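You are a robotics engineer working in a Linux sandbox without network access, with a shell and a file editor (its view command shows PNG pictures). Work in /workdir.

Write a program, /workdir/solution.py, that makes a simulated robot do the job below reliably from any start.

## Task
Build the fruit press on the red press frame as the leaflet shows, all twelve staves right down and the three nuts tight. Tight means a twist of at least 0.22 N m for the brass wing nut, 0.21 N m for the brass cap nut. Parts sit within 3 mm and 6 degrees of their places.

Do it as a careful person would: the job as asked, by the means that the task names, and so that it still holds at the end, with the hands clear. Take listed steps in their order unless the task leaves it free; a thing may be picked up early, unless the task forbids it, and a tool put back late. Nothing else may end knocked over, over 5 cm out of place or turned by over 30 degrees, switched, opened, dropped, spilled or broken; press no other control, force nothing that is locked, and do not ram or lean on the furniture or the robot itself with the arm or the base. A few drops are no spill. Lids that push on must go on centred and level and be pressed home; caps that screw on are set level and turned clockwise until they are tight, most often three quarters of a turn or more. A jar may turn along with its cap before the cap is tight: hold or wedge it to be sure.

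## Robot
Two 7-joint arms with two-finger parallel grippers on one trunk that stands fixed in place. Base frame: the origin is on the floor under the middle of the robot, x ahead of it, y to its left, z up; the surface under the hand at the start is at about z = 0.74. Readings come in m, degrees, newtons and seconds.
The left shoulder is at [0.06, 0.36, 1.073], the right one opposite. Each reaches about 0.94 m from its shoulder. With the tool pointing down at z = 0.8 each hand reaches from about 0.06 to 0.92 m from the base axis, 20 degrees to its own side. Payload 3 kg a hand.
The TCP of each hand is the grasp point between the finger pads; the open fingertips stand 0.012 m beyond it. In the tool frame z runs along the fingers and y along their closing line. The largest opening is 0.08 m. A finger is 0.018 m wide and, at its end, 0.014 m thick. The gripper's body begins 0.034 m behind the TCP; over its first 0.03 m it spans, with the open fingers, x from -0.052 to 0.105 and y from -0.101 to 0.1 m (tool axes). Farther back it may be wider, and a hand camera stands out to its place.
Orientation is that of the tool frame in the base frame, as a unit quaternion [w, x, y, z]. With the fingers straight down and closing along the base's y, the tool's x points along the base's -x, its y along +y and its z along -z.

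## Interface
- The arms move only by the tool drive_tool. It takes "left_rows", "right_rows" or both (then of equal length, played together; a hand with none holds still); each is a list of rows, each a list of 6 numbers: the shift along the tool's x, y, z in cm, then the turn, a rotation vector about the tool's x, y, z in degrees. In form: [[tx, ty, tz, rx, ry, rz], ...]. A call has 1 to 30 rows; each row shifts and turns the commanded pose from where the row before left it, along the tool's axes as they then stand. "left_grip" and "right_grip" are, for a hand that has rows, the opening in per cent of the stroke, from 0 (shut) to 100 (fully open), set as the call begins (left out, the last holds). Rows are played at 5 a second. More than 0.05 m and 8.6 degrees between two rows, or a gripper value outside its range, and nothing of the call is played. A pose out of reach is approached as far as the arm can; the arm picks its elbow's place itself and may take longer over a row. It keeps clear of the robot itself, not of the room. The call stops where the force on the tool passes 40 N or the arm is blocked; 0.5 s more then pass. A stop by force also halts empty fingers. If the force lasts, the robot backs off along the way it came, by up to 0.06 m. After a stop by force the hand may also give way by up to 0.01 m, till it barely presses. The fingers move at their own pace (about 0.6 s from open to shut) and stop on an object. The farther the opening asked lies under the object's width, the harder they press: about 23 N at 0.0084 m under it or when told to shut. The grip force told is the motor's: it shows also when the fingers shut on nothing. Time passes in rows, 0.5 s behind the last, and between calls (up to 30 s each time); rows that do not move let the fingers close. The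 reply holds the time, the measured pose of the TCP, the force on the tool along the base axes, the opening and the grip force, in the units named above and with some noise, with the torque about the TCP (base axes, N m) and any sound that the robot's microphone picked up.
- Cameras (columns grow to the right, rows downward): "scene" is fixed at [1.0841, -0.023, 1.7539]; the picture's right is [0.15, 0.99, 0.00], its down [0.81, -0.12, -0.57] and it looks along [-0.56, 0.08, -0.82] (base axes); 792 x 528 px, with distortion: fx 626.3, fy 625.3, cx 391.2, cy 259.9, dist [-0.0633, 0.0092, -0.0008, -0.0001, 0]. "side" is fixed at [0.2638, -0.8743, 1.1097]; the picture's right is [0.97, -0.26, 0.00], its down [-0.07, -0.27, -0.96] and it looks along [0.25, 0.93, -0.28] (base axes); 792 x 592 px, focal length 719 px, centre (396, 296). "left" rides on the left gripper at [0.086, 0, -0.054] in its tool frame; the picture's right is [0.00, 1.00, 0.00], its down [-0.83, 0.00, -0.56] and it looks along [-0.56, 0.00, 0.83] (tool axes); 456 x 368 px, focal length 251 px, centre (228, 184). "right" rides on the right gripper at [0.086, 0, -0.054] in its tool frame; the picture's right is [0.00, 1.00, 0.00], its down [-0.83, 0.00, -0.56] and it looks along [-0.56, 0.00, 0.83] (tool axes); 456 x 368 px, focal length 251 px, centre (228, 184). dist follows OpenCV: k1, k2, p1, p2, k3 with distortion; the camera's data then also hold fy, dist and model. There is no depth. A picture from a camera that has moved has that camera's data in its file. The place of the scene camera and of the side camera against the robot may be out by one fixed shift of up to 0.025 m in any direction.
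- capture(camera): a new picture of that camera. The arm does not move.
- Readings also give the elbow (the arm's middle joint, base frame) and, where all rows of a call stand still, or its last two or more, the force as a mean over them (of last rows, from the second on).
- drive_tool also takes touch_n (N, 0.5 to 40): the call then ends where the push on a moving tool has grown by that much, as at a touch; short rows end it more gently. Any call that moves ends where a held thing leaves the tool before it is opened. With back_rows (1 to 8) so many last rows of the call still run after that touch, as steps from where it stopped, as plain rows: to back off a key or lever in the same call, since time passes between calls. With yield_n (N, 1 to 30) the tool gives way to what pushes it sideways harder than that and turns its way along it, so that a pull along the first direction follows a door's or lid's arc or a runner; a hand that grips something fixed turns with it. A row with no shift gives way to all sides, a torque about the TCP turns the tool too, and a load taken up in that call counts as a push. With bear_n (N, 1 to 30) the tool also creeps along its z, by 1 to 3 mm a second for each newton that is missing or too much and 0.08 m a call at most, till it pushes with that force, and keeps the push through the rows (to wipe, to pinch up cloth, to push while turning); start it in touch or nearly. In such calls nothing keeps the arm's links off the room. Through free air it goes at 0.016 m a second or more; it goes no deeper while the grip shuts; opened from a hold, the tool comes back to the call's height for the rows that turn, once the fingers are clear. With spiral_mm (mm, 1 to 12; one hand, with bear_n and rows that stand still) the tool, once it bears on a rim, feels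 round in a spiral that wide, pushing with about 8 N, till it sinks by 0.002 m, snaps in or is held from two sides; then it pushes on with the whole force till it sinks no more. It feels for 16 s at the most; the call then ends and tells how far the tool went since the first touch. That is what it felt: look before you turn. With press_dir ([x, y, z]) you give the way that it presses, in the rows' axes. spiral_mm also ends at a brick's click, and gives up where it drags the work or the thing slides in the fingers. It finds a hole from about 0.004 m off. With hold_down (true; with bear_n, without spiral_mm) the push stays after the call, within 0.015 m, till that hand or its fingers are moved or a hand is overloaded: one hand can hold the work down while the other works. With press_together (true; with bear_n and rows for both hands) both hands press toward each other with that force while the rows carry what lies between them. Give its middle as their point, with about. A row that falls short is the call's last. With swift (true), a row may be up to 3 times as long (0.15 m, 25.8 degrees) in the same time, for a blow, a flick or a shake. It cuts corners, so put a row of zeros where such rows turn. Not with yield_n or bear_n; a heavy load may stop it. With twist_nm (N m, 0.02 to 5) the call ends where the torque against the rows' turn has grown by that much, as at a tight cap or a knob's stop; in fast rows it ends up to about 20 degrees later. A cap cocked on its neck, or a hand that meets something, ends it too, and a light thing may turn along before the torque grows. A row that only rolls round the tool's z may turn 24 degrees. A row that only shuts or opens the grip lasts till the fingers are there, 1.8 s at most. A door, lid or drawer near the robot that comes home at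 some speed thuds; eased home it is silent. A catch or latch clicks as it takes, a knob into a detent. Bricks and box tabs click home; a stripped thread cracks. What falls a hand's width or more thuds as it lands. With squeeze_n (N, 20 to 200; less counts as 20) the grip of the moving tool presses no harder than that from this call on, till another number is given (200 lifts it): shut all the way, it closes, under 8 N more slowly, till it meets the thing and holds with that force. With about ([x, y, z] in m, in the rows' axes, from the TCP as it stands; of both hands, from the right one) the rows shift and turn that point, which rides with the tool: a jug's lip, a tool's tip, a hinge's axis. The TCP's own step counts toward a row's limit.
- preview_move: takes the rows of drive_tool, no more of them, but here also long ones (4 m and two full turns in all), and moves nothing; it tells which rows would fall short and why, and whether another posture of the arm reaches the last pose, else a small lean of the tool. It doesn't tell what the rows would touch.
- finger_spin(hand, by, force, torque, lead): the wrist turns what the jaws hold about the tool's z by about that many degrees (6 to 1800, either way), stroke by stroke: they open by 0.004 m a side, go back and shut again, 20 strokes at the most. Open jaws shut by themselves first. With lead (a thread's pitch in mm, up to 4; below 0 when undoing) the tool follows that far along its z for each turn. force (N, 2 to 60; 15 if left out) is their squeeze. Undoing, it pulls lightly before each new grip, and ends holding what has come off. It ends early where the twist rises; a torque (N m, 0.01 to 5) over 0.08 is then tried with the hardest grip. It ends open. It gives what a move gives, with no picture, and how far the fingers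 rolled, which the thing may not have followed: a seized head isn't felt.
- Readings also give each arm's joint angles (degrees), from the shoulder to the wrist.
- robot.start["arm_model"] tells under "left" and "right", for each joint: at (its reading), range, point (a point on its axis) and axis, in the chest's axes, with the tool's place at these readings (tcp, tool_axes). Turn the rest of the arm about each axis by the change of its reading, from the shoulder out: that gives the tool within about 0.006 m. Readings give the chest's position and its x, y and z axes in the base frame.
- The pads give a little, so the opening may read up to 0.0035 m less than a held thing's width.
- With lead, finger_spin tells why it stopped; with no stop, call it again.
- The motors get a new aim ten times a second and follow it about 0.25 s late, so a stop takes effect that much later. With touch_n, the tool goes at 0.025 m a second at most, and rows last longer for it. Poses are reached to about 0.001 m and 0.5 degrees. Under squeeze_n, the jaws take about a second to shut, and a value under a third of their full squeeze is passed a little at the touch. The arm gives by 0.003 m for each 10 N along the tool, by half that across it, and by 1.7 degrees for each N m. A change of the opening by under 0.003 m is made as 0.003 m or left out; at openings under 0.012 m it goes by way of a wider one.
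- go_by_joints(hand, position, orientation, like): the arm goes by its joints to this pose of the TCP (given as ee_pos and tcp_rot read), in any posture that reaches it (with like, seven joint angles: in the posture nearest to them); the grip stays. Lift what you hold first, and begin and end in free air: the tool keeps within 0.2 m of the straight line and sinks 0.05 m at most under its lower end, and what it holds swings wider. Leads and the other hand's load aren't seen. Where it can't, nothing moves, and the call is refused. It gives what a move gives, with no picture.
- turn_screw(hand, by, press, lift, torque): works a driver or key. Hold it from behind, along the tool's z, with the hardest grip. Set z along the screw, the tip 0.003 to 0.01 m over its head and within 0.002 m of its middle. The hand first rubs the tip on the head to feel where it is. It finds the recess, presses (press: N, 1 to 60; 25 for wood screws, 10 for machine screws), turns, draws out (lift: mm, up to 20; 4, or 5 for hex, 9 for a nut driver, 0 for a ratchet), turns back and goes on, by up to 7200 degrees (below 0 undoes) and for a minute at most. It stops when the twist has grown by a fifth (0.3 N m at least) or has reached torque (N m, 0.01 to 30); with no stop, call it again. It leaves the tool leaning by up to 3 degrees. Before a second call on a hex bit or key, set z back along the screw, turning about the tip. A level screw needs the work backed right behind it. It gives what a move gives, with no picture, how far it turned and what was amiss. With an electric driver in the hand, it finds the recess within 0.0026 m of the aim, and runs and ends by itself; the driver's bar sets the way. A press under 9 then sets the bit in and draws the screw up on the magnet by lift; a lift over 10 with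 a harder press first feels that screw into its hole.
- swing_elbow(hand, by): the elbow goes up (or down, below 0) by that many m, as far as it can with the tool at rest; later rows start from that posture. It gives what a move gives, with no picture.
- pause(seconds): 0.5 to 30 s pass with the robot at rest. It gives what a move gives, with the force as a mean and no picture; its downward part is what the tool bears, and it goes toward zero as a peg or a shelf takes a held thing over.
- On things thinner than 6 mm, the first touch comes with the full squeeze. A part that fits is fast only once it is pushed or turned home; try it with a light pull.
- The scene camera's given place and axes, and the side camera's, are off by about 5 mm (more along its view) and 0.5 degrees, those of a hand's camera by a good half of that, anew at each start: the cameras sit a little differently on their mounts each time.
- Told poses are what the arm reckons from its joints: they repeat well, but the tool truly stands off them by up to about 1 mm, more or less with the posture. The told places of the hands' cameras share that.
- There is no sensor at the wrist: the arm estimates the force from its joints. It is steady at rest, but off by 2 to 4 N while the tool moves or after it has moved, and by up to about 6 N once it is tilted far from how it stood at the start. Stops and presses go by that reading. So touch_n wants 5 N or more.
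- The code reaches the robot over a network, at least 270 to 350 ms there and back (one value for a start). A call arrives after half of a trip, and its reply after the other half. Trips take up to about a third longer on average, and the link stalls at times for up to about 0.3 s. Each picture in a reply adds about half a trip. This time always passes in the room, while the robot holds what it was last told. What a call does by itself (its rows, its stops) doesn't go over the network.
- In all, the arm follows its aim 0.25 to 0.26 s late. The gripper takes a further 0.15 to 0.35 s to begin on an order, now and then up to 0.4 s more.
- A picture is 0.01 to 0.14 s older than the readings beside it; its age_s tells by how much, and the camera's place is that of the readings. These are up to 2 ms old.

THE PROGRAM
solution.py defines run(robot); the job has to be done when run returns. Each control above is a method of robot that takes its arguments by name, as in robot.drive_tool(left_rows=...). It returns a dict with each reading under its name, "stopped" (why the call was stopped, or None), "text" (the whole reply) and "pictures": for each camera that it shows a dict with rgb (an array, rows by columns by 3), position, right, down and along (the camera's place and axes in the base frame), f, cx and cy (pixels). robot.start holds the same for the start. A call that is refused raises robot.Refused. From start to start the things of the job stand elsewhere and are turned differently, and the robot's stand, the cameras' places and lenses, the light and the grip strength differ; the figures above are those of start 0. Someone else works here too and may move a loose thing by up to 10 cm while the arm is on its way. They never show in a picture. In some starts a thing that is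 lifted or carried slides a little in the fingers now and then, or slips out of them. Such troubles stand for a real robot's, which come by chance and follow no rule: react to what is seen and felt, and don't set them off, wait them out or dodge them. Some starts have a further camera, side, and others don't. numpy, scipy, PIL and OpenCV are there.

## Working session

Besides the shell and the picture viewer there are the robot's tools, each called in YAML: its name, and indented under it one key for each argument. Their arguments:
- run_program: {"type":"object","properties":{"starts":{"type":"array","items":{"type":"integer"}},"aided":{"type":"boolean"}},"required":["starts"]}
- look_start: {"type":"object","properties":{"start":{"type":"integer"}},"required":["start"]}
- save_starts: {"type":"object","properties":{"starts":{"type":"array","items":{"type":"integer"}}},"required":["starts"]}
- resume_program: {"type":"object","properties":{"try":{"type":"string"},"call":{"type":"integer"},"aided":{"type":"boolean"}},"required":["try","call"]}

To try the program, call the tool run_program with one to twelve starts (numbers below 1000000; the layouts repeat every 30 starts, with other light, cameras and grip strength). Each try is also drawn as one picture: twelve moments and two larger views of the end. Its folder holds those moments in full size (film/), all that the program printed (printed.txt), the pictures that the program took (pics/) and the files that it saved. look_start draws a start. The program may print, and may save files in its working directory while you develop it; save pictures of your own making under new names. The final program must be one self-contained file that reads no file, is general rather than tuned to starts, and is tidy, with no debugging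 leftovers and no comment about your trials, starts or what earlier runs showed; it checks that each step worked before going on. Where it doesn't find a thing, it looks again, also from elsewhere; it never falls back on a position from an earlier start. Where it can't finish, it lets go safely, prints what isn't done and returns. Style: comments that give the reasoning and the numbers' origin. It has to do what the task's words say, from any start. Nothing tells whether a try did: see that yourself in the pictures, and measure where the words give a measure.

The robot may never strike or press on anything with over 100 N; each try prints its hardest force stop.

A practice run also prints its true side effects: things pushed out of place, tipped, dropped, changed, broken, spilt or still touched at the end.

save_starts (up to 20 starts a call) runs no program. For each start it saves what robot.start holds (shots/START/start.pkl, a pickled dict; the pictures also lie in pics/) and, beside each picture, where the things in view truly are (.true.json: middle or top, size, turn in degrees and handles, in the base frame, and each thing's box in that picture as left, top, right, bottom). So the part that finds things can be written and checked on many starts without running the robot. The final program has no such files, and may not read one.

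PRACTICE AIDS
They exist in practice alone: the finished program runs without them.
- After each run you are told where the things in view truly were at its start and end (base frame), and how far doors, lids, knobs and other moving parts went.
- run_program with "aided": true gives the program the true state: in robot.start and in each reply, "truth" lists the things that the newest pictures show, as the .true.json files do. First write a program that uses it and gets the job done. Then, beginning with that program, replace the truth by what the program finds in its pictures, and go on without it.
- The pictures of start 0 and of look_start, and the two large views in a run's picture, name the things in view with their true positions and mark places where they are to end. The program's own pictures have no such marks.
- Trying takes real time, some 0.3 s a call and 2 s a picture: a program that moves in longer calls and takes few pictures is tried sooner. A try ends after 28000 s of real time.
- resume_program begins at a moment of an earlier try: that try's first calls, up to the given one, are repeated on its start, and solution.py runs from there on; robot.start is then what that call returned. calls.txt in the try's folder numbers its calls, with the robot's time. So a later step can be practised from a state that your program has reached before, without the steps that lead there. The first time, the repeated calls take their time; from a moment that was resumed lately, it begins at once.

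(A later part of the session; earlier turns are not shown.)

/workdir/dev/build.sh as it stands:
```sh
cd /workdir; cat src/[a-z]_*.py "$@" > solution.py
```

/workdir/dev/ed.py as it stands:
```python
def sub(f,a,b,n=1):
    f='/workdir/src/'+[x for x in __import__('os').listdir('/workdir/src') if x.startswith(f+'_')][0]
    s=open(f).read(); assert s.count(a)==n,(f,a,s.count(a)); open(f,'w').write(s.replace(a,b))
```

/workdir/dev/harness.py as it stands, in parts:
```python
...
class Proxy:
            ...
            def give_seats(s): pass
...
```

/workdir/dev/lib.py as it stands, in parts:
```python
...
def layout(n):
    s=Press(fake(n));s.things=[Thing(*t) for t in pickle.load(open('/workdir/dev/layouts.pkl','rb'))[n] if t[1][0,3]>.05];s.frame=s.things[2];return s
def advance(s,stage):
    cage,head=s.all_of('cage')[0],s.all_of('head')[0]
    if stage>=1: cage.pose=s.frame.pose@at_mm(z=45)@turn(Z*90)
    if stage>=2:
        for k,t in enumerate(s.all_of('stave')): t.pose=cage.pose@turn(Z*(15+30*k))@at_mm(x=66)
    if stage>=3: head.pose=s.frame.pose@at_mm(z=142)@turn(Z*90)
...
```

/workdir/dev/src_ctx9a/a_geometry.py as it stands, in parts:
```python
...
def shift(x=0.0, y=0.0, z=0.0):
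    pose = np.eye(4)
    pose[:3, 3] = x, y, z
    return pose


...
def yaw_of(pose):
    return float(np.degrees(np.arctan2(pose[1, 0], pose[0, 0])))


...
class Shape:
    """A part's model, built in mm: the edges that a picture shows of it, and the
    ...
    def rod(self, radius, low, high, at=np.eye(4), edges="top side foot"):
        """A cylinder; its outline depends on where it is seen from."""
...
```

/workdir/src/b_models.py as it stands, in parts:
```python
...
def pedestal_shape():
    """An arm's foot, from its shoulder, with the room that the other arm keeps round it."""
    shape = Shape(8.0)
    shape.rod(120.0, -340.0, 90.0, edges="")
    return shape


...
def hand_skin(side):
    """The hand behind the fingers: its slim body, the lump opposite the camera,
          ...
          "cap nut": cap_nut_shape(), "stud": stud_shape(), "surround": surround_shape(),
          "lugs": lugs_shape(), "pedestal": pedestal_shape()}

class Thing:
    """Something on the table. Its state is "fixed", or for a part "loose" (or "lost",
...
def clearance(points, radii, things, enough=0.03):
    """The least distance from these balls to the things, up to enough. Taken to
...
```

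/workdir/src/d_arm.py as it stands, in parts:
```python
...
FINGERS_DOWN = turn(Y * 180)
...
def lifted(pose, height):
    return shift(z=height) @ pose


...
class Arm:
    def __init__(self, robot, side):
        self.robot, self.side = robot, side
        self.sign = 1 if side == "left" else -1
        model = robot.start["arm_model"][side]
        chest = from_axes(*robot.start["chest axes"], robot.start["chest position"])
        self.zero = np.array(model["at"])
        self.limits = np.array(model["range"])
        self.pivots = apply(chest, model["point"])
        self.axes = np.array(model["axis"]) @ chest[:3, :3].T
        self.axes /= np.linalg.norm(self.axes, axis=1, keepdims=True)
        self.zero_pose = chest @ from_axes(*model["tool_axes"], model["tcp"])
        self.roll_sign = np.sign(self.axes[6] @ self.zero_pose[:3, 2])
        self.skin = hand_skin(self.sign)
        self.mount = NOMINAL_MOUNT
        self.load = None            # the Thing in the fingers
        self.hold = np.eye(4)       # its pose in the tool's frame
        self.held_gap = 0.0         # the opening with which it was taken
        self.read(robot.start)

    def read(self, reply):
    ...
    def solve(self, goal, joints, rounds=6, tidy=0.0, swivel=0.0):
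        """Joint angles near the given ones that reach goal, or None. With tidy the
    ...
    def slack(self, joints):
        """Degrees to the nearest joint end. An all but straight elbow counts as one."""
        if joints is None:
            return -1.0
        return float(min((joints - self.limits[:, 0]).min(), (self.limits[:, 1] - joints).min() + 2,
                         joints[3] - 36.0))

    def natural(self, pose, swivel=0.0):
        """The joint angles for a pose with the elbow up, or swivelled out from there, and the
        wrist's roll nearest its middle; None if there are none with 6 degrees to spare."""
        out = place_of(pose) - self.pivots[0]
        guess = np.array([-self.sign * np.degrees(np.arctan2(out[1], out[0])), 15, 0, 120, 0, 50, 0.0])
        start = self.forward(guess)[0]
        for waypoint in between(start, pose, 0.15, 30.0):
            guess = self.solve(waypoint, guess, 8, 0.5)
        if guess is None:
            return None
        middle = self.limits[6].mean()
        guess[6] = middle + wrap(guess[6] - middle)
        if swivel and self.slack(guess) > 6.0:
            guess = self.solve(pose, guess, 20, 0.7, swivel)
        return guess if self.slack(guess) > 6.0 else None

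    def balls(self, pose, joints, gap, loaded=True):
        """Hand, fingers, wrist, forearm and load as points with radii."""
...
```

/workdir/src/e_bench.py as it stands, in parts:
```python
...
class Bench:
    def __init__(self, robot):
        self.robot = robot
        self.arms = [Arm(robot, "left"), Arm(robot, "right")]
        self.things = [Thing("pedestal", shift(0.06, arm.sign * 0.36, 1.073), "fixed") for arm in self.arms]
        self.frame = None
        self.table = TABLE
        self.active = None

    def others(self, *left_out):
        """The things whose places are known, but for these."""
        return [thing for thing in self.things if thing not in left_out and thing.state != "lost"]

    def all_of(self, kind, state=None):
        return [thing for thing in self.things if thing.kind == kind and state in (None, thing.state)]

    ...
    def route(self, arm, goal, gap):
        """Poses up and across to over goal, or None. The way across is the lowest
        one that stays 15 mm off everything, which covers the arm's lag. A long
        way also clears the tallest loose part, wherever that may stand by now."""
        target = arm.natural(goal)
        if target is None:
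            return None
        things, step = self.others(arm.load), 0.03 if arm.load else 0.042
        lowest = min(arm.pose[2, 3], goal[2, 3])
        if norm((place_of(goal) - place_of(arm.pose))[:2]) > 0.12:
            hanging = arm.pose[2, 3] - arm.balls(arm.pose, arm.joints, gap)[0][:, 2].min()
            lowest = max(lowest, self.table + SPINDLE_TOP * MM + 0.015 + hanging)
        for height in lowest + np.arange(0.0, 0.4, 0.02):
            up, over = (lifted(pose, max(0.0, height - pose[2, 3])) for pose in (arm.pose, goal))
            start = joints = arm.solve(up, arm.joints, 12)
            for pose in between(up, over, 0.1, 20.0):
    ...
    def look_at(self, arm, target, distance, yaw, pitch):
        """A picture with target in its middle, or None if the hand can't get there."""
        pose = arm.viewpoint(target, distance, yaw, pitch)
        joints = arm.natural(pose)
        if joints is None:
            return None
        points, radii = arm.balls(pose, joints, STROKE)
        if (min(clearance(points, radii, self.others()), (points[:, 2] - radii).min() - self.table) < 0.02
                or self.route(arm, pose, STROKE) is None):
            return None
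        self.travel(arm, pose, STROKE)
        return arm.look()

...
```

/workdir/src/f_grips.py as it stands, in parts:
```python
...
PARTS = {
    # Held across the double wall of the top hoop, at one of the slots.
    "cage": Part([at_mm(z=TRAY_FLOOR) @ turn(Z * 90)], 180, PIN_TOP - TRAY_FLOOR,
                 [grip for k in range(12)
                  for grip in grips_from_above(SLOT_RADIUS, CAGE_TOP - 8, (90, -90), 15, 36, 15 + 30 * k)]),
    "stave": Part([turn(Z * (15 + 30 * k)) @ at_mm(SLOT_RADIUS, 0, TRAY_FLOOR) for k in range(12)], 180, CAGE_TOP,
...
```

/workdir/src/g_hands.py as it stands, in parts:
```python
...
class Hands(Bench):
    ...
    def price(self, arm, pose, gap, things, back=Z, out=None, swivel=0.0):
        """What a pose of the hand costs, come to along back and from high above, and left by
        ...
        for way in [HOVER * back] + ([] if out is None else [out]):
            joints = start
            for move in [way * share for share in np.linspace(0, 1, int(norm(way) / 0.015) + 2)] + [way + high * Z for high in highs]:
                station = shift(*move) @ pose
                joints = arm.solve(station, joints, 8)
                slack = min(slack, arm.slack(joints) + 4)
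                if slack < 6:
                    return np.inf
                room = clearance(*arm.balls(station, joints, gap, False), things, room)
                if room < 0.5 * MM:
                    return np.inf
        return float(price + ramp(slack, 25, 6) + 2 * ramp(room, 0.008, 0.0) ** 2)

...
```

```bash
cd /workdir; python3 - <<'E'
exec(open('/workdir/dev/ed.py').read())
sub('d','''        if swivel and self.slack(guess) > 6.0:
            guess = self.solve(pose, guess, 20, 0.7, swivel)
''','''        if swivel:      # an upper arm that stands upright can't take the elbow anywhere by rolling
            guess = self.solve(pose, guess, 20, 0.7, swivel) if self.slack(guess) > 6.0 and guess[1] > 25 else None
''')
E
export OMP_NUM_THREADS=1; (python3 dev/dry.py 14 22 > /tmp/d1.txt 2>&1 &); python3 dev/dry.py 13 17 > /tmp/d2.txt 2>&1;  cat /tmp/d1.txt /tmp/d2.txt | cut -c1-400; grep "pick handle" /tmp/dry13.txt; grep "pick head" /tmp/dry22.txt runs/026_start52/say.txt; grep "pick collar" /tmp/dry17.txt runs/029_start47/say.txt
```

```text
14 cpu 70 sim 776 picks 24 collar|2.00/2.20|0|SW stave|1.06/1.23|20 collar|1.03/1.14|20|R wing|1.31/1.54|48|R
22 cpu 44 sim 725 picks 23 stave|1.35/1.42|20 stave|1.35/1.47|20 stave|1.35/1.57|20 stave|1.08/1.25|20 head|3.40/3.42|0 collar|0.81/0.99|20|R collar|0.79/0.88|20|R wing|1.19/1.49|48|R
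13 cpu 107 sim 853 picks 27 collar|0.62/0.74|10|R wing|1.84/2.12|34|R wing|1.69/2.12|10|R cap|0.86/0.96|34|R
17 cpu 93 sim 751 picks 24 collar|1.34/1.47|0|SW collar|2.40/2.59|48|R wing|1.47/1.76|10|R handle|0.84/0.89|15
pick handle left 0.71/0.82 rough False slant True lean 36 yaw -18 -> 0 tilt 0 -> 0  
pick handle left 0.02/0.07 rough False slant False lean 0 yaw -45 -> -45 tilt 0 -> 0  
/tmp/dry22.txt:pick head right 3.40/3.42 rough False slant False lean 0 yaw 177 -> 90 tilt 0 -> 0  
runs/026_start52/say.txt:[199 513s] pick head right 0.81/0.89 rough False slant False lean 0 yaw 87 -> 0 tilt 0 -> 0 
/tmp/dry17.txt:pick collar right 1.34/1.47 rough False slant False lean 0 yaw 117 -> 45 tilt 0 -> 0 swivel 50 
/tmp/dry17.txt:pick collar right 2.40/2.59 rough True slant False lean 48 yaw 124 -> 0 tilt 0 -> 22  
/tmp/dry17.txt:pick collar right 0.01/0.95 rough False slant False lean 0 yaw 56 -> 90 tilt 0 -> 0  
/tmp/dry17.txt:pick collar right 0.01/0.81 rough False slant False lean 0 yaw 30 -> 90 tilt 0 -> 0  
runs/029_start47/say.txt:[251 625s] pick collar right 2.15/2.32 rough True slant False lean 34 yaw -60 -> 0 tilt 0 -> 22 
runs/029_start47/say.txt:[271 690s] pick collar right 2.26/2.44 rough True slant False lean 34 yaw -60 -> 0 tilt 0 -> 22 
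runs/029_start47/say.txt:[305 796s] pick collar right 2.42/2.61 rough True slant False lean 48 yaw 130 -> -0 tilt 0 -> 22 
runs/029_start47/say.txt:[322 840s] pick collar right 0.02/1.02 rough False slant False lean 0 yaw 37 -> 90 tilt 0 -> 0 
runs/029_start47/say.txt:[363 935s] pick collar right 0.84/0.94 rough True slant False lean 20 yaw -11 -> 45 tilt 3 -> 21 
runs/029_start47/say.txt:[410 1048s] pick collar right 0.01/0.83 rough False slant False lean 2 yaw 38 -> 90 tilt 2 -> 0 
```

```bash
cd /workdir; grep -A5 "def pedestal_shape" dev/src_029/b_models.py dev/src_026/b_models.py | cut -c1-150; grep -h -B3 "fell short" runs/029_*/say.txt | cut -c1-140 | head -20; cat > dev/t28.py <<'E'
exec(open('/workdir/dev/lib.py').read())
s=layout(22);s.give_seats();advance(s,2);c=s.all_of('head')[0];print(c.middle)
for g in PARTS['head'].grips:
    tool=c.pose@g.pose;a=s.arms[1];q=a.natural(tool)
    if q is None: continue
    print(round(yaw_of(tool@FINGERS_DOWN)),s.price(a,tool,g.opening,s.others(c)))
    for h in (0,.05,.1,.15,.2):
        q=a.solve(lifted(tool,h),q,10);P,r=a.balls(lifted(tool,h),q,g.opening,False)
        cl=[round(clearance(P[k:k+1],r[k:k+1],s.all_of('pedestal'),.1)*1000) for k in range(len(P)-10,len(P))]
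        print('  ',q.round(),round(a.slack(q)),cl,round(clearance(P[:-10],0,s.all_of('pedestal'),.1)*1000))
E
python3 dev/t28.py
```

```text
dev/src_029/b_models.py:def pedestal_shape():
dev/src_029/b_models.py-    """An arm's foot, from its shoulder."""
dev/src_029/b_models.py-    shape = Shape(8.0)
dev/src_029/b_models.py-    shape.rod(95.0, -340.0, 70.0, edges="")
dev/src_029/b_models.py-    return shape
dev/src_029/b_models.py-
--
dev/src_026/b_models.py:def pedestal_shape():
dev/src_026/b_models.py-    """An arm's foot, from its shoulder."""
dev/src_026/b_models.py-    shape = Shape(8.0)
dev/src_026/b_models.py-    shape.rod(95.0, -340.0, 70.0, edges="")
dev/src_026/b_models.py-    return shape
dev/src_026/b_models.py-
[524 1256s] guess wing nut [-214. -58. 8.] tilt 90 0.75/0.78
[540 1305s] close 5 [-214.5 -57.6 8.1] tilt 90 0.76/0.78
[540 1305s] pick wing nut left 0.26/0.55 rough False slant False lean 48 yaw -92 -> -45 tilt 90 -> 22 
[541 1315s] TROUBLE the left hand fell short of its goal
[ 0.394 -0.466  0.811]
87 inf
   [ -17.   -9.   -1.  165.   -0.   24. -104.] 11 [100, 100, 100, 88, 88, 99, 61, 10, 32, 100] 100
   [ -17.  -19.   -1.  164.   -0.   35. -104.] 12 [100, 100, 100, 88, 88, 99, 51, 15, 53, 100] 100
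   [ -17.  -27.   -1.  161.   -0.   45. -104.] 15 [100, 100, 100, 88, 88, 99, 43, 44, 70, 100] 100
   [ -17.  -32.   -1.  157.   -0.   55. -104.] 19 [100, 100, 100, 88, 88, 98, 49, 72, 86, 100] 100
   [ -17.  -36.   -0.  152.   -0.   64. -104.] 24 [100, 100, 100, 88, 88, 98, 88, 100, 100, 100] 100
-93 inf
   [-18.  -9.   0. 165.   0.  24.  75.] 11 [100, 100, 100, 88, 88, 99, 61, 10, 32, 100] 100
   [-18. -19.   0. 164.   0.  35.  75.] 12 [100, 100, 100, 88, 88, 99, 51, 15, 53, 100] 100
   [-18. -27.   0. 161.   0.  45.  75.] 15 [100, 100, 100, 88, 88, 99, 44, 44, 70, 100] 100
   [-18. -32.   0. 157.   0.  55.  75.] 19 [100, 100, 100, 88, 88, 99, 49, 72, 86, 100] 100
   [-18. -36.   0. 152.   0.  64.  75.] 24 [100, 100, 100, 88, 88, 99, 88, 100, 100, 100] 100
-3 inf
   [-18.  -9.   0. 165.   0.  24. -15.] 11 [100, 100, 100, 88, 88, 99, 61, 10, 32, 100] 100
   [-18. -19.   0. 164.   0.  35. -15.] 12 [100, 100, 100, 88, 88, 99, 51, 15, 53, 100] 100
   [-18. -27.   0. 161.   0.  45. -15.] 15 [100, 100, 100, 88, 88, 99, 44, 44, 70, 100] 100
   [-18. -32.   0. 157.   0.  55. -15.] 19 [100, 100, 100, 88, 88, 99, 49, 72, 86, 100] 100
   [-18. -36.   0. 152.   0.  64. -15.] 24 [100, 100, 100, 88, 88, 99, 88, 100, 100, 100] 100
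177 2.39772012379216
   [ -19.   -9.    1.  165.    0.   24. -195.] 11 [100, 100, 100, 88, 88, 100, 62, 11, 32, 100] 100
   [ -18.  -19.    1.  164.    1.   35. -195.] 12 [100, 100, 100, 88, 88, 100, 52, 15, 53, 100] 100
   [ -18.  -27.    1.  161.    1.   45. -195.] 14 [100, 100, 100, 88, 88, 100, 45, 44, 70, 100] 100
   [ -18.  -32.    1.  157.    1.   55. -195.] 14 [100, 100, 100, 88, 88, 100, 49, 72, 86, 100] 100
   [ -18.  -36.    1.  152.    1.   64. -195.] 14 [100, 100, 100, 88, 88, 100, 88, 100, 100, 100] 100
```

```bash
cd /workdir; cat > dev/t28.py <<'E'
exec(open('/workdir/dev/lib.py').read())
s=layout(22);s.give_seats();advance(s,2);c=s.all_of('head')[0];print(c.middle)
for g in PARTS['head'].grips:
    tool=c.pose@g.pose;a=s.arms[1];q=a.natural(tool);o=[]
    for h in (0,.0125,.025,.0375,.05,.09,.13,.17,.21):
        q=a.solve(lifted(tool,h),q,10);P,r=a.balls(lifted(tool,h),q,g.opening,False)
        o.append(min((round(clearance(P,r,[t],.1)*1000,1),t.kind[:3]) for t in s.others(c)))
    print(o)
E
python3 dev/t28.py; grep -B3 -A2 "^541 " runs/029_start*/log.txt | grep -A2 -B3 "1315" | cut -c1-330
```

```text
[ 0.394 -0.466  0.811]
[(9.9, 'ped'), (4.6, 'ped'), (0.3, 'ped'), (7.9, 'ped'), (15.4, 'ped'), (38.2, 'ped'), (39.3, 'ped'), (64.7, 'ped'), (87.5, 'ped')]
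[(10.4, 'ped'), (5.2, 'ped'), (0.4, 'ped'), (7.9, 'ped'), (15.4, 'ped'), (38.3, 'ped'), (40.1, 'ped'), (64.7, 'ped'), (87.9, 'ped')]
[(10.4, 'ped'), (5.2, 'ped'), (0.4, 'ped'), (7.9, 'ped'), (15.4, 'ped'), (38.2, 'ped'), (40.2, 'ped'), (64.7, 'ped'), (87.7, 'ped')]
[(10.9, 'ped'), (5.8, 'ped'), (1.1, 'ped'), (7.9, 'ped'), (15.4, 'ped'), (38.3, 'ped'), (41.1, 'ped'), (64.7, 'ped'), (87.9, 'ped')]
```

```bash
cd /workdir; python3 - <<'E'
exec(open('/workdir/dev/ed.py').read())
sub('b','''def pedestal_shape():
    """An arm's foot, from its shoulder, with the room that the other arm keeps round it."""
    shape = Shape(8.0)
    shape.rod(120.0, -340.0, 90.0, edges="")
''','''def pedestal_shape(berth=0.0):
    """An arm's foot, from its shoulder, with the berth that the other arm gives it."""
    shape = Shape(8.0)
    shape.rod(95.0 + berth, -340.0, 70.0 + berth, edges="")
''')
sub('b','"pedestal": pedestal_shape()}','"pedestal": pedestal_shape(), "berth": pedestal_shape(25.0)}')
sub('d','''        self.skin = hand_skin(self.sign)
''','''        self.shoulder = shift(0.06, self.sign * 0.36, 1.073)
        self.berth = Thing("berth", shift(0.06, self.sign * -0.36, 1.073))
        self.skin = hand_skin(self.sign)
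''')
sub('e','Thing("pedestal", shift(0.06, arm.sign * 0.36, 1.073), "fixed")','Thing("pedestal", arm.shoulder, "fixed")')
sub('e',"things, step = self.others(arm.load), 0.03","things, step = [*self.others(arm.load), arm.berth], 0.03")
sub('e',"if (min(clearance(points, radii, self.others()), (points","if (min(clearance(points, radii, [*self.others(), arm.berth]), (points")
sub('g',"gap, False), things, room)","gap, False), [*things, arm.berth], room)")
E
export OMP_NUM_THREADS=1; (python3 dev/dry.py 22 12 > /tmp/d1.txt 2>&1 &); python3 dev/dry.py 13 4 > /tmp/d2.txt 2>&1; sleep 20;  cat /tmp/d1.txt /tmp/d2.txt | cut -c1-400; sh dev/build.sh dev/harness.py
```

```text
22 cpu 50 sim 723 picks 23 stave|1.35/1.42|20 stave|1.35/1.47|20 stave|1.35/1.57|20 stave|1.08/1.25|20 head|0.81/0.89|0 collar|0.81/0.99|20|R collar|0.79/0.88|20|R wing|1.19/1.49|48|R
13 cpu 123 sim 770 picks 25 collar|0.62/0.74|10|R wing|1.64/2.01|10|R wing|1.54/1.97|10|R handle|1.28/1.33|15 cap|1.10/1.11|0
4 cpu 45 sim 773 picks 25 collar|0.94/1.10|20|R collar|0.77/0.86|10|R wing|1.22/1.40|0|R
```

```bash
cd /workdir; cp -r src dev/src_032; tail -3 solution.py
```

```text
        for f in fs: f();save(s);say('done',f.__name__)
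    except Exception:
        say(traceback.format_exc());save(s);print('FAILED',traceback.format_exc().splitlines()[-1])
```

run_program:
  starts: [50,51,53,54,55,56,58,59,73,74,77,79]

```text
start 50: the program ran to its end; ended at 1658 s after 764 calls; force stops 0; side effects: none; picture: runs/032_start50/film.png
truly, at the start (base frame, m): black hoop cage middle [0.742, 0.279, 0.784], turned -145.0 degrees; beech stave middle [0.41, 0.065, 0.804], turned -90.0 degrees; beech stave middle [0.456, 0.065, 0.804], turned -90.0 degrees; beech stave middle [0.502, 0.065, 0.804], turned -90.0 degrees; beech stave middle [0.548, 0.065, 0.804], turned -90.0 degrees; beech stave middle [0.594, 0.065, 0.804], turned -90.0 degrees; beech stave middle [0.64, 0.065, 0.804], turned -90.0 degrees; beech stave middle [0.41, -0.365, 0.804], turned -90.0 degrees; beech stave middle [0.456, -0.365, 0.804], turned -90.0 degrees; beech stave middle [0.502, -0.365, 0.804], turned -90.0 degrees; beech stave middle [0.548, -0.365, 0.804], turned -90.0 degrees; beech stave middle [0.594, -0.365, 0.804], turned -90.0 degrees; beech stave middle [0.64, -0.365, 0.804], turned -90.0 degrees; press head middle [0.527, -0.464, 0.812], turned -1.0 degrees; steel collar middle [0.435, -0.114, 0.744], turned -170.0 degrees; steel collar middle [0.386, -0.21, 0.744], turned 5.0 degrees
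truly, at the end (base frame, m): black hoop cage middle [0.551, -0.15, 0.829], turned -90.0 degrees; beech stave middle [0.486, -0.133, 0.845], turned -105.0 degrees; beech stave middle [0.504, -0.104, 0.845], turned 45.0 degrees; beech stave middle [0.533, -0.086, 0.845], turned -165.0 degrees; beech stave middle [0.567, -0.087, 0.845], turned -15.0 degrees; beech stave middle [0.597, -0.103, 0.845], turned 135.0 degrees; beech stave middle [0.614, -0.134, 0.845], turned -75.0 degrees; beech stave middle [0.487, -0.167, 0.845], turned -75.0 degrees; beech stave middle [0.504, -0.197, 0.845], turned 135.0 degrees; beech stave middle [0.533, -0.214, 0.845], turned 165.0 degrees; beech stave middle [0.567, -0.214, 0.845], turned -165.0 degrees; beech stave middle [0.597, -0.197, 0.845], turned -135.0 degrees; beech stave middle [0.615, -0.168, 0.845], turned -105.0 degrees; press head middle [0.549, -0.149, 0.954], turned -90.0 degrees; steel collar middle [0.55, -0.024, 0.944], turned 80.0 degrees; steel collar middle [0.55, -0.276, 0.944], turned 78.0 degrees
The press is built.

start 51: the program ran to its end; ended at 1504 s after 648 calls; force stops 0; side effects: none; picture: runs/032_start51/film.png
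truly, at the start (base frame, m): black hoop cage middle [0.57, 0.301, 0.784], turned 32.0 degrees; beech stave middle [0.36, 0.115, 0.804], turned -90.0 degrees; beech stave middle [0.406, 0.115, 0.804], turned -90.0 degrees; beech stave middle [0.452, 0.115, 0.804], turned -90.0 degrees; beech stave middle [0.498, 0.115, 0.804], turned -90.0 degrees; beech stave middle [0.544, 0.115, 0.804], turned -90.0 degrees; beech stave middle [0.59, 0.115, 0.804], turned -90.0 degrees; beech stave middle [0.36, -0.315, 0.804], turned -90.0 degrees; beech stave middle [0.406, -0.315, 0.804], turned -90.0 degrees; beech stave middle [0.452, -0.315, 0.804], turned -90.0 degrees; beech stave middle [0.498, -0.315, 0.804], turned -90.0 degrees; beech stave middle [0.544, -0.315, 0.804], turned -90.0 degrees; beech stave middle [0.59, -0.315, 0.804], turned -90.0 degrees; press head middle [0.478, -0.423, 0.812], turned -3.0 degrees; steel collar middle [0.283, -0.173, 0.744], turned -169.0 degrees; steel collar middle [0.287, -0.316, 0.744], turned 102.0 degrees
truly, at the end (base frame, m): black hoop cage middle [0.501, -0.101, 0.829], turned -90.0 degrees; beech stave middle [0.436, -0.083, 0.845], turned -105.0 degrees; beech stave middle [0.453, -0.054, 0.845], turned 45.0 degrees; beech stave middle [0.483, -0.036, 0.845], turned -165.0 degrees; beech stave middle [0.517, -0.036, 0.845], turned -15.0 degrees; beech stave middle [0.547, -0.054, 0.845], turned 135.0 degrees; beech stave middle [0.564, -0.083, 0.845], turned -75.0 degrees; beech stave middle [0.436, -0.117, 0.845], turned -75.0 degrees; beech stave middle [0.454, -0.147, 0.845], turned 135.0 degrees; beech stave middle [0.483, -0.164, 0.845], turned 165.0 degrees; beech stave middle [0.517, -0.164, 0.845],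 turned -165.0 degrees; beech stave middle [0.547, -0.147, 0.845], turned 45.0 degrees; beech stave middle [0.564, -0.117, 0.845], turned -105.0 degrees; press head middle [0.5, -0.1, 0.954], turned -90.0 degrees; steel collar middle [0.5, 0.025, 0.944], turned -139.0 degrees; steel collar middle [0.5, -0.225, 0.944], turned 132.0 degrees
Trouble: the stave slipped out of the left hand.
Trouble: the stave slipped out of the right hand.
Trouble: the left hand was stopped on its way: stopped in row 6 (left hand): the held thing left the tool; the commanded pose is now the measured one.
Trouble: no hand can take the wing nut to its seat.
Trouble: no hand can take the wing nut to its seat.
Trouble: no hand can take the wing nut to its seat.
Trouble: no hand can take the wing nut to its seat.
Not done: handle, cap nut, wing nut

start 53: the program ran to its end; ended at 3544 s after 1534 calls; force stops 1, the hardest at 40 N; side effects: none; picture: runs/032_start53/film.png
truly, at the start (base frame, m): black hoop cage middle [0.661, 0.255, 0.784], turned 88.0 degrees; beech stave middle [0.41, 0.115, 0.804], turned -90.0 degrees; beech stave middle [0.456, 0.115, 0.804], turned -90.0 degrees; beech stave middle [0.502, 0.115, 0.804], turned -90.0 degrees; beech stave middle [0.548, 0.115, 0.804], turned -90.0 degrees; beech stave middle [0.594, 0.115, 0.804], turned -90.0 degrees; beech stave middle [0.64, 0.115, 0.804], turned -90.0 degrees; beech stave middle [0.41, -0.315, 0.804], turned -90.0 degrees; beech stave middle [0.456, -0.315, 0.804], turned -90.0 degrees; beech stave middle [0.502, -0.315, 0.804], turned -90.0 degrees; beech stave middle [0.548, -0.315, 0.804], turned -90.0 degrees; beech stave middle [0.594, -0.315, 0.804], turned -90.0 degrees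; beech stave middle [0.64, -0.315, 0.804], turned -90.0 degrees; press head middle [0.714, -0.536, 0.812], turned -83.0 degrees; steel collar middle [0.421, -0.044, 0.744], turned 93.0 degrees; steel collar middle [0.468, -0.185, 0.744], turned -117.0 degrees
truly, at the end (base frame, m): black hoop cage middle [0.55, -0.101, 0.829], turned 90.0 degrees; beech stave middle [0.486, -0.083, 0.845], turned -105.0 degrees; beech stave middle [0.503, -0.054, 0.845], turned 45.0 degrees; beech stave middle [0.533, -0.037, 0.845], turned -165.0 degrees; beech stave middle [0.567, -0.037, 0.845], turned -15.0 degrees; beech stave middle [0.596, -0.054, 0.845], turned 135.0 degrees; beech stave middle [0.614, -0.084, 0.845], turned -75.0 degrees; beech stave middle [0.486, -0.118, 0.845], turned -75.0 degrees; beech stave middle [0.503, -0.147, 0.845], turned 135.0 degrees; beech stave middle [0.533, -0.165, 0.845], turned 165.0 degrees; beech stave middle [0.567, -0.164, 0.845], turned -165.0 degrees; beech stave middle [0.596, -0.147, 0.845], turned -135.0 degrees; beech stave middle [0.614, -0.118, 0.845], turned -105.0 degrees; press head middle [0.549, -0.1, 0.954], turned -90.0 degrees; steel collar middle [0.551, 0.025, 0.944], turned 21.0 degrees; steel collar middle [0.55, -0.225, 0.944], turned -66.0 degrees
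Trouble: the collar could not be got ready.
Trouble: the collar could not be got ready.
Trouble: something is in the way of the wing nut.
The press is built.

start 54: the program ran to its end; ended at 1580 s after 743 calls; force stops 0; side effects: none; picture: runs/032_start54/film.png
truly, at the start (base frame, m): black hoop cage middle [0.641, 0.404, 0.784], turned -20.0 degrees; beech stave middle [0.36, 0.215, 0.804], turned -90.0 degrees; beech stave middle [0.406, 0.215, 0.804], turned -90.0 degrees; beech stave middle [0.452, 0.215, 0.804], turned -90.0 degrees; beech stave middle [0.498, 0.215, 0.804], turned -90.0 degrees; beech stave middle [0.544, 0.215, 0.804], turned -90.0 degrees; beech stave middle [0.59, 0.215, 0.804], turned -90.0 degrees; beech stave middle [0.36, -0.215, 0.804], turned -90.0 degrees; beech stave middle [0.406, -0.215, 0.804], turned -90.0 degrees; beech stave middle [0.452, -0.215, 0.804], turned -90.0 degrees; beech stave middle [0.498, -0.215, 0.804], turned -90.0 degrees; beech stave middle [0.544, -0.215, 0.804], turned -90.0 degrees; beech stave middle [0.59, -0.215, 0.804], turned -90.0 degrees; press head middle [0.47, -0.331, 0.812], turned 1.0 degrees; steel collar middle [0.335, -0.037, 0.744], turned -4.0 degrees; steel collar middle [0.277, 0.05, 0.744], turned 168.0 degrees
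truly, at the end (base frame, m): black hoop cage middle [0.501, 0.0, 0.829], turned -90.0 degrees; beech stave middle [0.437, 0.017, 0.845], turned -105.0 degrees; beech stave middle [0.454, 0.046, 0.845], turned -135.0 degrees; beech stave middle [0.483, 0.064, 0.845], turned -165.0 degrees; beech stave middle [0.517, 0.064, 0.845], turned -15.0 degrees; beech stave middle [0.547, 0.047, 0.845], turned 135.0 degrees; beech stave middle [0.564, 0.017, 0.845], turned -75.0 degrees; beech stave middle [0.437, -0.017, 0.845], turned -75.0 degrees; beech stave middle [0.454, -0.047, 0.845], turned -45.0 degrees; beech stave middle [0.483, -0.063, 0.845], turned -15.0 degrees; beech stave middle [0.517, -0.064, 0.845], turned -165.0 degrees; beech stave middle [0.547, -0.046, 0.845], turned 45.0 degrees; beech stave middle [0.565, -0.016, 0.845], turned -106.0 degrees; press head middle [0.5, 0.0, 0.954], turned -90.0 degrees; steel collar middle [0.5, -0.126, 0.944], turned 67.0 degrees; steel collar middle [0.5, 0.125, 0.944], turned 159.0 degrees
The press is built.

start 55: the program ran to its end; ended at 1751 s after 813 calls; force stops 0; side effects: none; picture: runs/032_start55/film.png
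truly, at the start (base frame, m): black hoop cage middle [0.666, 0.434, 0.784], turned -176.0 degrees; beech stave middle [0.46, 0.215, 0.804], turned -90.0 degrees; beech stave middle [0.506, 0.215, 0.804], turned -90.0 degrees; beech stave middle [0.552, 0.215, 0.804], turned -90.0 degrees; beech stave middle [0.598, 0.215, 0.804], turned -90.0 degrees; beech stave middle [0.644, 0.215, 0.804], turned -90.0 degrees; beech stave middle [0.69, 0.215, 0.804], turned -90.0 degrees; beech stave middle [0.46, -0.215, 0.804], turned -90.0 degrees; beech stave middle [0.506, -0.215, 0.804], turned -90.0 degrees; beech stave middle [0.552, -0.215, 0.804], turned -90.0 degrees; beech stave middle [0.598, -0.215, 0.804], turned -90.0 degrees; beech stave middle [0.644, -0.215, 0.804], turned -90.0 degrees; beech stave middle [0.69, -0.215, 0.804], turned -90.0 degrees; press head middle [0.577, -0.322, 0.812], turned -2.0 degrees; steel collar middle [0.363, -0.13, 0.744], turned 29.0 degrees; steel collar middle [0.702, 0.117, 0.744], turned 40.0 degrees
truly, at the end (base frame, m): black hoop cage middle [0.6, 0.0, 0.829], turned 90.0 degrees; beech stave middle [0.536, 0.017, 0.845], turned -105.0 degrees; beech stave middle [0.553, 0.047, 0.845], turned 45.0 degrees; beech stave middle [0.583, 0.064, 0.845], turned 15.0 degrees; beech stave middle [0.617, 0.064, 0.845], turned -15.0 degrees; beech stave middle [0.646, 0.047, 0.845], turned -45.0 degrees; beech stave middle [0.663, 0.017, 0.845], turned -75.0 degrees; beech stave middle [0.536, -0.017, 0.845], turned -75.0 degrees; beech stave middle [0.553, -0.046, 0.845], turned 135.0 degrees; beech stave middle [0.582, -0.064, 0.845], turned 165.0 degrees; beech stave middle [0.617, -0.064, 0.845], turned -165.0 degrees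; beech stave middle [0.646, -0.046, 0.845], turned 45.0 degrees; beech stave middle [0.664, -0.016, 0.845], turned -106.0 degrees; press head middle [0.6, 0.001, 0.954], turned -90.0 degrees; steel collar middle [0.6, -0.126, 0.944], turned 43.0 degrees; steel collar middle [0.601, 0.125, 0.944], turned -82.0 degrees
Trouble: the stave slipped out of the left hand.
The press is built.

start 56: the program ran to its end; ended at 1555 s after 700 calls; force stops 0; side effects: none; picture: runs/032_start56/film.png
truly, at the start (base frame, m): black hoop cage middle [0.792, 0.31, 0.784], turned 9.0 degrees; beech stave middle [0.46, 0.115, 0.804], turned -90.0 degrees; beech stave middle [0.506, 0.115, 0.804], turned -90.0 degrees; beech stave middle [0.552, 0.115, 0.804], turned -90.0 degrees; beech stave middle [0.598, 0.115, 0.804], turned -90.0 degrees; beech stave middle [0.644, 0.115, 0.804], turned -90.0 degrees; beech stave middle [0.69, 0.115, 0.804], turned -90.0 degrees; beech stave middle [0.46, -0.315, 0.804], turned -90.0 degrees; beech stave middle [0.506, -0.315, 0.804], turned -90.0 degrees; beech stave middle [0.552, -0.315, 0.804], turned -90.0 degrees; beech stave middle [0.598, -0.315, 0.804], turned -90.0 degrees; beech stave middle [0.644, -0.315, 0.804], turned -90.0 degrees; beech stave middle [0.69, -0.315, 0.804], turned -90.0 degrees; press head middle [0.514, -0.431, 0.812], turned -1.0 degrees; steel collar middle [0.607, 0.208, 0.744], turned 119.0 degrees; steel collar middle [0.493, -0.22, 0.744], turned 29.0 degrees
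truly, at the end (base frame, m): black hoop cage middle [0.6, -0.1, 0.829], turned 90.0 degrees; beech stave middle [0.536, -0.083, 0.845], turned -105.0 degrees; beech stave middle [0.553, -0.054, 0.845], turned 45.0 degrees; beech stave middle [0.583, -0.037, 0.845], turned -165.0 degrees; beech stave middle [0.664, -0.083, 0.845], turned -75.0 degrees; beech stave middle [0.617, -0.036, 0.845], turned -15.0 degrees; beech stave middle [0.647, -0.054, 0.845], turned 135.0 degrees; beech stave middle [0.536, -0.117, 0.845], turned -75.0 degrees; beech stave middle [0.554, -0.146, 0.845], turned 135.0 degrees; beech stave middle [0.583, -0.164, 0.845], turned 165.0 degrees; beech stave middle [0.617, -0.164, 0.845], turned -165.0 degrees; beech stave middle [0.646, -0.146, 0.845], turned -135.0 degrees; beech stave middle [0.664, -0.118, 0.845], turned -105.0 degrees; press head middle [0.599, -0.1, 0.954], turned -90.0 degrees; steel collar middle [0.601, 0.024, 0.944], turned 89.0 degrees; steel collar middle [0.6, -0.226, 0.944], turned 66.0 degrees
The press is built.

start 58: the program ran to its end; ended at 1825 s after 825 calls; force stops 0; side effects: none; picture: runs/032_start58/film.png
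truly, at the start (base frame, m): black hoop cage middle [0.682, 0.535, 0.784], turned -3.0 degrees; beech stave middle [0.46, 0.265, 0.804], turned -90.0 degrees; beech stave middle [0.506, 0.265, 0.804], turned -90.0 degrees; beech stave middle [0.552, 0.265, 0.804], turned -90.0 degrees; beech stave middle [0.598, 0.265, 0.804], turned -90.0 degrees; beech stave middle [0.644, 0.265, 0.804], turned -90.0 degrees; beech stave middle [0.69, 0.265, 0.804], turned -90.0 degrees; beech stave middle [0.46, -0.165, 0.804], turned -90.0 degrees; beech stave middle [0.506, -0.165, 0.804], turned -90.0 degrees; beech stave middle [0.552, -0.165, 0.804], turned -90.0 degrees; beech stave middle [0.598, -0.165, 0.804], turned -90.0 degrees; beech stave middle [0.644, -0.165, 0.804], turned -90.0 degrees; beech stave middle [0.69, -0.165, 0.804], turned -90.0 degrees; press head middle [0.605, -0.277, 0.812], turned -3.0 degrees; steel collar middle [0.478, 0.138, 0.744], turned 47.0 degrees; steel collar middle [0.508, 0.198, 0.744], turned 149.0 degrees
truly, at the end (base frame, m): black hoop cage middle [0.599, 0.05, 0.829], turned -90.0 degrees; beech stave middle [0.536, 0.067, 0.845], turned -105.0 degrees; beech stave middle [0.553, 0.097, 0.845], turned 45.0 degrees; beech stave middle [0.582, 0.114, 0.845], turned 15.0 degrees; beech stave middle [0.617, 0.114, 0.845], turned -15.0 degrees; beech stave middle [0.646, 0.097, 0.845], turned 135.0 degrees; beech stave middle [0.664, 0.067, 0.845], turned -75.0 degrees; beech stave middle [0.536, 0.034, 0.845], turned -75.0 degrees; beech stave middle [0.553, 0.004, 0.845], turned 135.0 degrees; beech stave middle [0.582, -0.013, 0.845], turned -15.0 degrees; beech stave middle [0.616, -0.014, 0.845], turned -165.0 degrees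; beech stave middle [0.646, 0.003, 0.845], turned 45.0 degrees; beech stave middle [0.663, 0.032, 0.845], turned -105.0 degrees; press head middle [0.6, 0.049, 0.954], turned -90.0 degrees; steel collar middle [0.6, -0.074, 0.944], turned -24.0 degrees; steel collar middle [0.6, 0.175, 0.944], turned 90.0 degrees
The press is built.

start 59: the program ran to its end; ended at 2087 s after 930 calls; force stops 0; side effects: none; picture: runs/032_start59/film.png
truly, at the start (base frame, m): black hoop cage middle [0.621, 0.338, 0.784], turned 114.0 degrees; beech stave middle [0.46, 0.165, 0.804], turned -90.0 degrees; beech stave middle [0.506, 0.165, 0.804], turned -90.0 degrees; beech stave middle [0.552, 0.165, 0.804], turned -90.0 degrees; beech stave middle [0.598, 0.165, 0.804], turned -90.0 degrees; beech stave middle [0.644, 0.165, 0.804], turned -90.0 degrees; beech stave middle [0.69, 0.165, 0.804], turned -90.0 degrees; beech stave middle [0.46, -0.265, 0.804], turned -90.0 degrees; beech stave middle [0.506, -0.265, 0.804], turned -90.0 degrees; beech stave middle [0.552, -0.265, 0.804], turned -90.0 degrees; beech stave middle [0.598, -0.265, 0.804], turned -90.0 degrees; beech stave middle [0.644, -0.265, 0.804], turned -90.0 degrees; beech stave middle [0.69, -0.265, 0.804], turned -90.0 degrees; press head middle [0.551, -0.376, 0.812], turned -6.0 degrees; steel collar middle [0.392, -0.25, 0.744], turned 51.0 degrees; steel collar middle [0.717, -0.137, 0.744], turned -88.0 degrees
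truly, at the end (base frame, m): black hoop cage middle [0.6, -0.05, 0.829], turned 90.0 degrees; beech stave middle [0.536, -0.033, 0.845], turned -105.0 degrees; beech stave middle [0.554, -0.003, 0.845], turned 45.0 degrees; beech stave middle [0.583, 0.014, 0.845], turned -165.0 degrees; beech stave middle [0.617, 0.014, 0.845], turned -15.0 degrees; beech stave middle [0.647, -0.003, 0.845], turned 135.0 degrees; beech stave middle [0.664, -0.033, 0.845], turned -75.0 degrees; beech stave middle [0.537, -0.067, 0.845], turned -75.0 degrees; beech stave middle [0.554, -0.097, 0.845], turned 135.0 degrees; beech stave middle [0.583, -0.114, 0.845], turned 165.0 degrees; beech stave middle [0.617, -0.114, 0.845], turned -165.0 degrees; beech stave middle [0.647, -0.096, 0.845], turned 45.0 degrees; beech stave middle [0.664, -0.067, 0.845], turned -105.0 degrees; press head middle [0.6, -0.05, 0.954], turned -90.0 degrees; steel collar middle [0.6, -0.175, 0.944], turned 97.0 degrees; steel collar middle [0.6, 0.075, 0.944], turned 34.0 degrees
Trouble: the collar could not be got ready.
The press is built.

start 73: the program ran to its end; ended at 1640 s after 713 calls; force stops 0; side effects: none; picture: runs/032_start73/film.png
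truly, at the start (base frame, m): black hoop cage middle [0.598, 0.433, 0.784], turned -171.0 degrees; beech stave middle [0.31, 0.265, 0.804], turned -90.0 degrees; beech stave middle [0.356, 0.265, 0.804], turned -90.0 degrees; beech stave middle [0.402, 0.265, 0.804], turned -90.0 degrees; beech stave middle [0.448, 0.265, 0.804], turned -90.0 degrees; beech stave middle [0.494, 0.265, 0.804], turned -90.0 degrees; beech stave middle [0.54, 0.265, 0.804], turned -90.0 degrees; beech stave middle [0.31, -0.165, 0.804], turned -90.0 degrees; beech stave middle [0.356, -0.165, 0.804], turned -90.0 degrees; beech stave middle [0.402, -0.165, 0.804], turned -90.0 degrees; beech stave middle [0.448, -0.165, 0.804], turned -90.0 degrees; beech stave middle [0.494, -0.165, 0.804], turned -90.0 degrees; beech stave middle [0.54, -0.165, 0.804], turned -90.0 degrees; press head middle [0.411, -0.269, 0.812], turned 0.0 degrees; steel collar middle [0.637, 0.112, 0.744], turned 171.0 degrees; steel collar middle [0.283, 0.068, 0.744], turned -141.0 degrees
truly, at the end (base frame, m): black hoop cage middle [0.45, 0.05, 0.829], turned 90.0 degrees; beech stave middle [0.386, 0.067, 0.845], turned -105.0 degrees; beech stave middle [0.404, 0.096, 0.845], turned -135.0 degrees; beech stave middle [0.433, 0.114, 0.845], turned -165.0 degrees; beech stave middle [0.467, 0.113, 0.845], turned -15.0 degrees; beech stave middle [0.497, 0.096, 0.845], turned 135.0 degrees; beech stave middle [0.514, 0.066, 0.845], turned -75.0 degrees; beech stave middle [0.386, 0.033, 0.845], turned -75.0 degrees; beech stave middle [0.403, 0.003, 0.845], turned -45.0 degrees; beech stave middle [0.433, -0.013, 0.845], turned -15.0 degrees; beech stave middle [0.467, -0.014, 0.845], turned -165.0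 degrees; beech stave middle [0.496, 0.002, 0.845], turned 45.0 degrees; beech stave middle [0.514, 0.032, 0.845], turned -105.0 degrees; press head middle [0.45, 0.05, 0.954], turned 90.0 degrees; steel collar middle [0.45, 0.175, 0.944], turned 82.0 degrees; steel collar middle [0.451, -0.075, 0.944], turned -52.0 degrees
The press is built.

start 74: the program ran to its end; ended at 2881 s after 1273 calls; force stops 0; side effects: none; picture: runs/032_start74/film.png
truly, at the start (base frame, m): black hoop cage middle [0.698, 0.339, 0.784], turned 164.0 degrees; beech stave middle [0.46, 0.115, 0.804], turned -90.0 degrees; beech stave middle [0.506, 0.115, 0.804], turned -90.0 degrees; beech stave middle [0.552, 0.115, 0.804], turned -90.0 degrees; beech stave middle [0.598, 0.115, 0.804], turned -90.0 degrees; beech stave middle [0.644, 0.115, 0.804], turned -90.0 degrees; beech stave middle [0.69, 0.115, 0.804], turned -90.0 degrees; beech stave middle [0.46, -0.315, 0.804], turned -90.0 degrees; beech stave middle [0.506, -0.315, 0.804], turned -90.0 degrees; beech stave middle [0.552, -0.315, 0.804], turned -90.0 degrees; beech stave middle [0.598, -0.315, 0.804], turned -90.0 degrees; beech stave middle [0.644, -0.315, 0.804], turned -90.0 degrees; beech stave middle [0.69, -0.315, 0.804], turned -90.0 degrees; press head middle [0.519, -0.431, 0.812], turned 3.0 degrees; steel collar middle [0.712, -0.035, 0.744], turned -38.0 degrees; steel collar middle [0.481, -0.045, 0.744], turned -129.0 degrees
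truly, at the end (base frame, m): black hoop cage middle [0.599, -0.1, 0.829], turned 90.0 degrees; beech stave middle [0.536, -0.083, 0.845], turned -105.0 degrees; beech stave middle [0.553, -0.053, 0.845], turned 45.0 degrees; beech stave middle [0.583, -0.036, 0.845], turned -165.0 degrees; beech stave middle [0.664, -0.083, 0.845], turned -75.0 degrees; beech stave middle [0.617, -0.036, 0.845], turned -15.0 degrees; beech stave middle [0.647, -0.053, 0.845], turned 135.0 degrees; beech stave middle [0.536, -0.117, 0.845], turned -75.0 degrees; beech stave middle [0.553, -0.146, 0.845], turned 135.0 degrees; beech stave middle [0.582, -0.163, 0.845], turned 165.0 degrees; beech stave middle [0.616, -0.164, 0.845], turned -165.0 degrees; beech stave middle [0.646, -0.147, 0.845], turned -135.0 degrees; beech stave middle [0.663, -0.117, 0.845], turned -105.0 degrees; press head middle [0.6, -0.1, 0.954], turned 90.0 degrees; steel collar middle [0.6, 0.024, 0.944], turned 68.0 degrees; steel collar middle [0.6, -0.225, 0.944], turned 135.0 degrees
Trouble: the head could not be gripped.
Trouble: the collar could not be got ready.
Trouble: the cap nut slipped out of the right hand.
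Trouble: the cap nut slipped out of the right hand.
The press is built.

start 77: the program ran to its end; ended at 1603 s after 710 calls; force stops 0; side effects: none; picture: runs/032_start77/film.png
truly, at the start (base frame, m): black hoop cage middle [0.665, 0.385, 0.784], turned 105.0 degrees; beech stave middle [0.41, 0.215, 0.804], turned -90.0 degrees; beech stave middle [0.456, 0.215, 0.804], turned -90.0 degrees; beech stave middle [0.502, 0.215, 0.804], turned -90.0 degrees; beech stave middle [0.548, 0.215, 0.804], turned -90.0 degrees; beech stave middle [0.594, 0.215, 0.804], turned -90.0 degrees; beech stave middle [0.64, 0.215, 0.804], turned -90.0 degrees; beech stave middle [0.41, -0.215, 0.804], turned -90.0 degrees; beech stave middle [0.456, -0.215, 0.804], turned -90.0 degrees; beech stave middle [0.502, -0.215, 0.804], turned -90.0 degrees; beech stave middle [0.548, -0.215, 0.804], turned -90.0 degrees; beech stave middle [0.594, -0.215, 0.804], turned -90.0 degrees; beech stave middle [0.64, -0.215, 0.804], turned -90.0 degrees; press head middle [0.5, -0.327, 0.812], turned 1.0 degrees; steel collar middle [0.483, 0.097, 0.744], turned 134.0 degrees; steel collar middle [0.616, -0.147, 0.744], turned 57.0 degrees
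truly, at the end (base frame, m): black hoop cage middle [0.551, 0.0, 0.829], turned 90.0 degrees; beech stave middle [0.487, 0.017, 0.845], turned -105.0 degrees; beech stave middle [0.504, 0.046, 0.845], turned -135.0 degrees; beech stave middle [0.533, 0.063, 0.845], turned -165.0 degrees; beech stave middle [0.567, 0.063, 0.845], turned -15.0 degrees; beech stave middle [0.597, 0.047, 0.845], turned 135.0 degrees; beech stave middle [0.614, 0.017, 0.845], turned -75.0 degrees; beech stave middle [0.487, -0.018, 0.845], turned -75.0 degrees; beech stave middle [0.504, -0.047, 0.845], turned 135.0 degrees; beech stave middle [0.534, -0.064, 0.845], turned -15.0 degrees; beech stave middle [0.568, -0.064, 0.845], turned -165.0 degrees; beech stave middle [0.597, -0.047, 0.845], turned 46.0 degrees; beech stave middle [0.615, -0.016, 0.845], turned -105.0 degrees; press head middle [0.55, 0.0, 0.954], turned -90.0 degrees; steel collar middle [0.55, 0.124, 0.944], turned 65.0 degrees; steel collar middle [0.551, -0.125, 0.944], turned 42.0 degrees
The press is built.

start 79: the program ran to its end; ended at 1591 s after 716 calls; force stops 0; side effects: none; picture: runs/032_start79/film.png
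truly, at the start (base frame, m): black hoop cage middle [0.647, 0.28, 0.784], turned -118.0 degrees; beech stave middle [0.46, 0.015, 0.804], turned -90.0 degrees; beech stave middle [0.506, 0.015, 0.804], turned -90.0 degrees; beech stave middle [0.552, 0.015, 0.804], turned -90.0 degrees; beech stave middle [0.598, 0.015, 0.804], turned -90.0 degrees; beech stave middle [0.644, 0.015, 0.804], turned -90.0 degrees; beech stave middle [0.69, 0.015, 0.804], turned -90.0 degrees; beech stave middle [0.46, -0.415, 0.804], turned -90.0 degrees; beech stave middle [0.506, -0.415, 0.804], turned -90.0 degrees; beech stave middle [0.552, -0.415, 0.804], turned -90.0 degrees; beech stave middle [0.598, -0.415, 0.804], turned -90.0 degrees; beech stave middle [0.644, -0.415, 0.804], turned -90.0 degrees; beech stave middle [0.69, -0.415, 0.804], turned -90.0 degrees; press head middle [0.447, -0.633, 0.812], turned 98.0 degrees; steel collar middle [0.768, -0.25, 0.744], turned 161.0 degrees; steel collar middle [0.488, -0.321, 0.744], turned 170.0 degrees
truly, at the end (base frame, m): black hoop cage middle [0.6, -0.2, 0.829], turned -90.0 degrees; beech stave middle [0.536, -0.183, 0.845], turned -105.0 degrees; beech stave middle [0.553, -0.154, 0.845], turned 45.0 degrees; beech stave middle [0.583, -0.136, 0.845], turned -165.0 degrees; beech stave middle [0.617, -0.137, 0.845], turned -15.0 degrees; beech stave middle [0.646, -0.153, 0.845], turned -45.0 degrees; beech stave middle [0.664, -0.183, 0.845], turned -75.0 degrees; beech stave middle [0.536, -0.217, 0.845], turned -75.0 degrees; beech stave middle [0.553, -0.247, 0.845], turned 135.0 degrees; beech stave middle [0.582, -0.264, 0.845], turned -15.0 degrees; beech stave middle [0.616, -0.264, 0.845], turned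 -165.0 degrees; beech stave middle [0.646, -0.248, 0.845], turned -135.0 degrees; beech stave middle [0.664, -0.217, 0.845], turned -105.0 degrees; press head middle [0.6, -0.2, 0.954], turned 90.0 degrees; steel collar middle [0.6, -0.075, 0.944], turned -50.0 degrees; steel collar middle [0.6, -0.325, 0.944], turned -146.0 degrees
The press is built.
```

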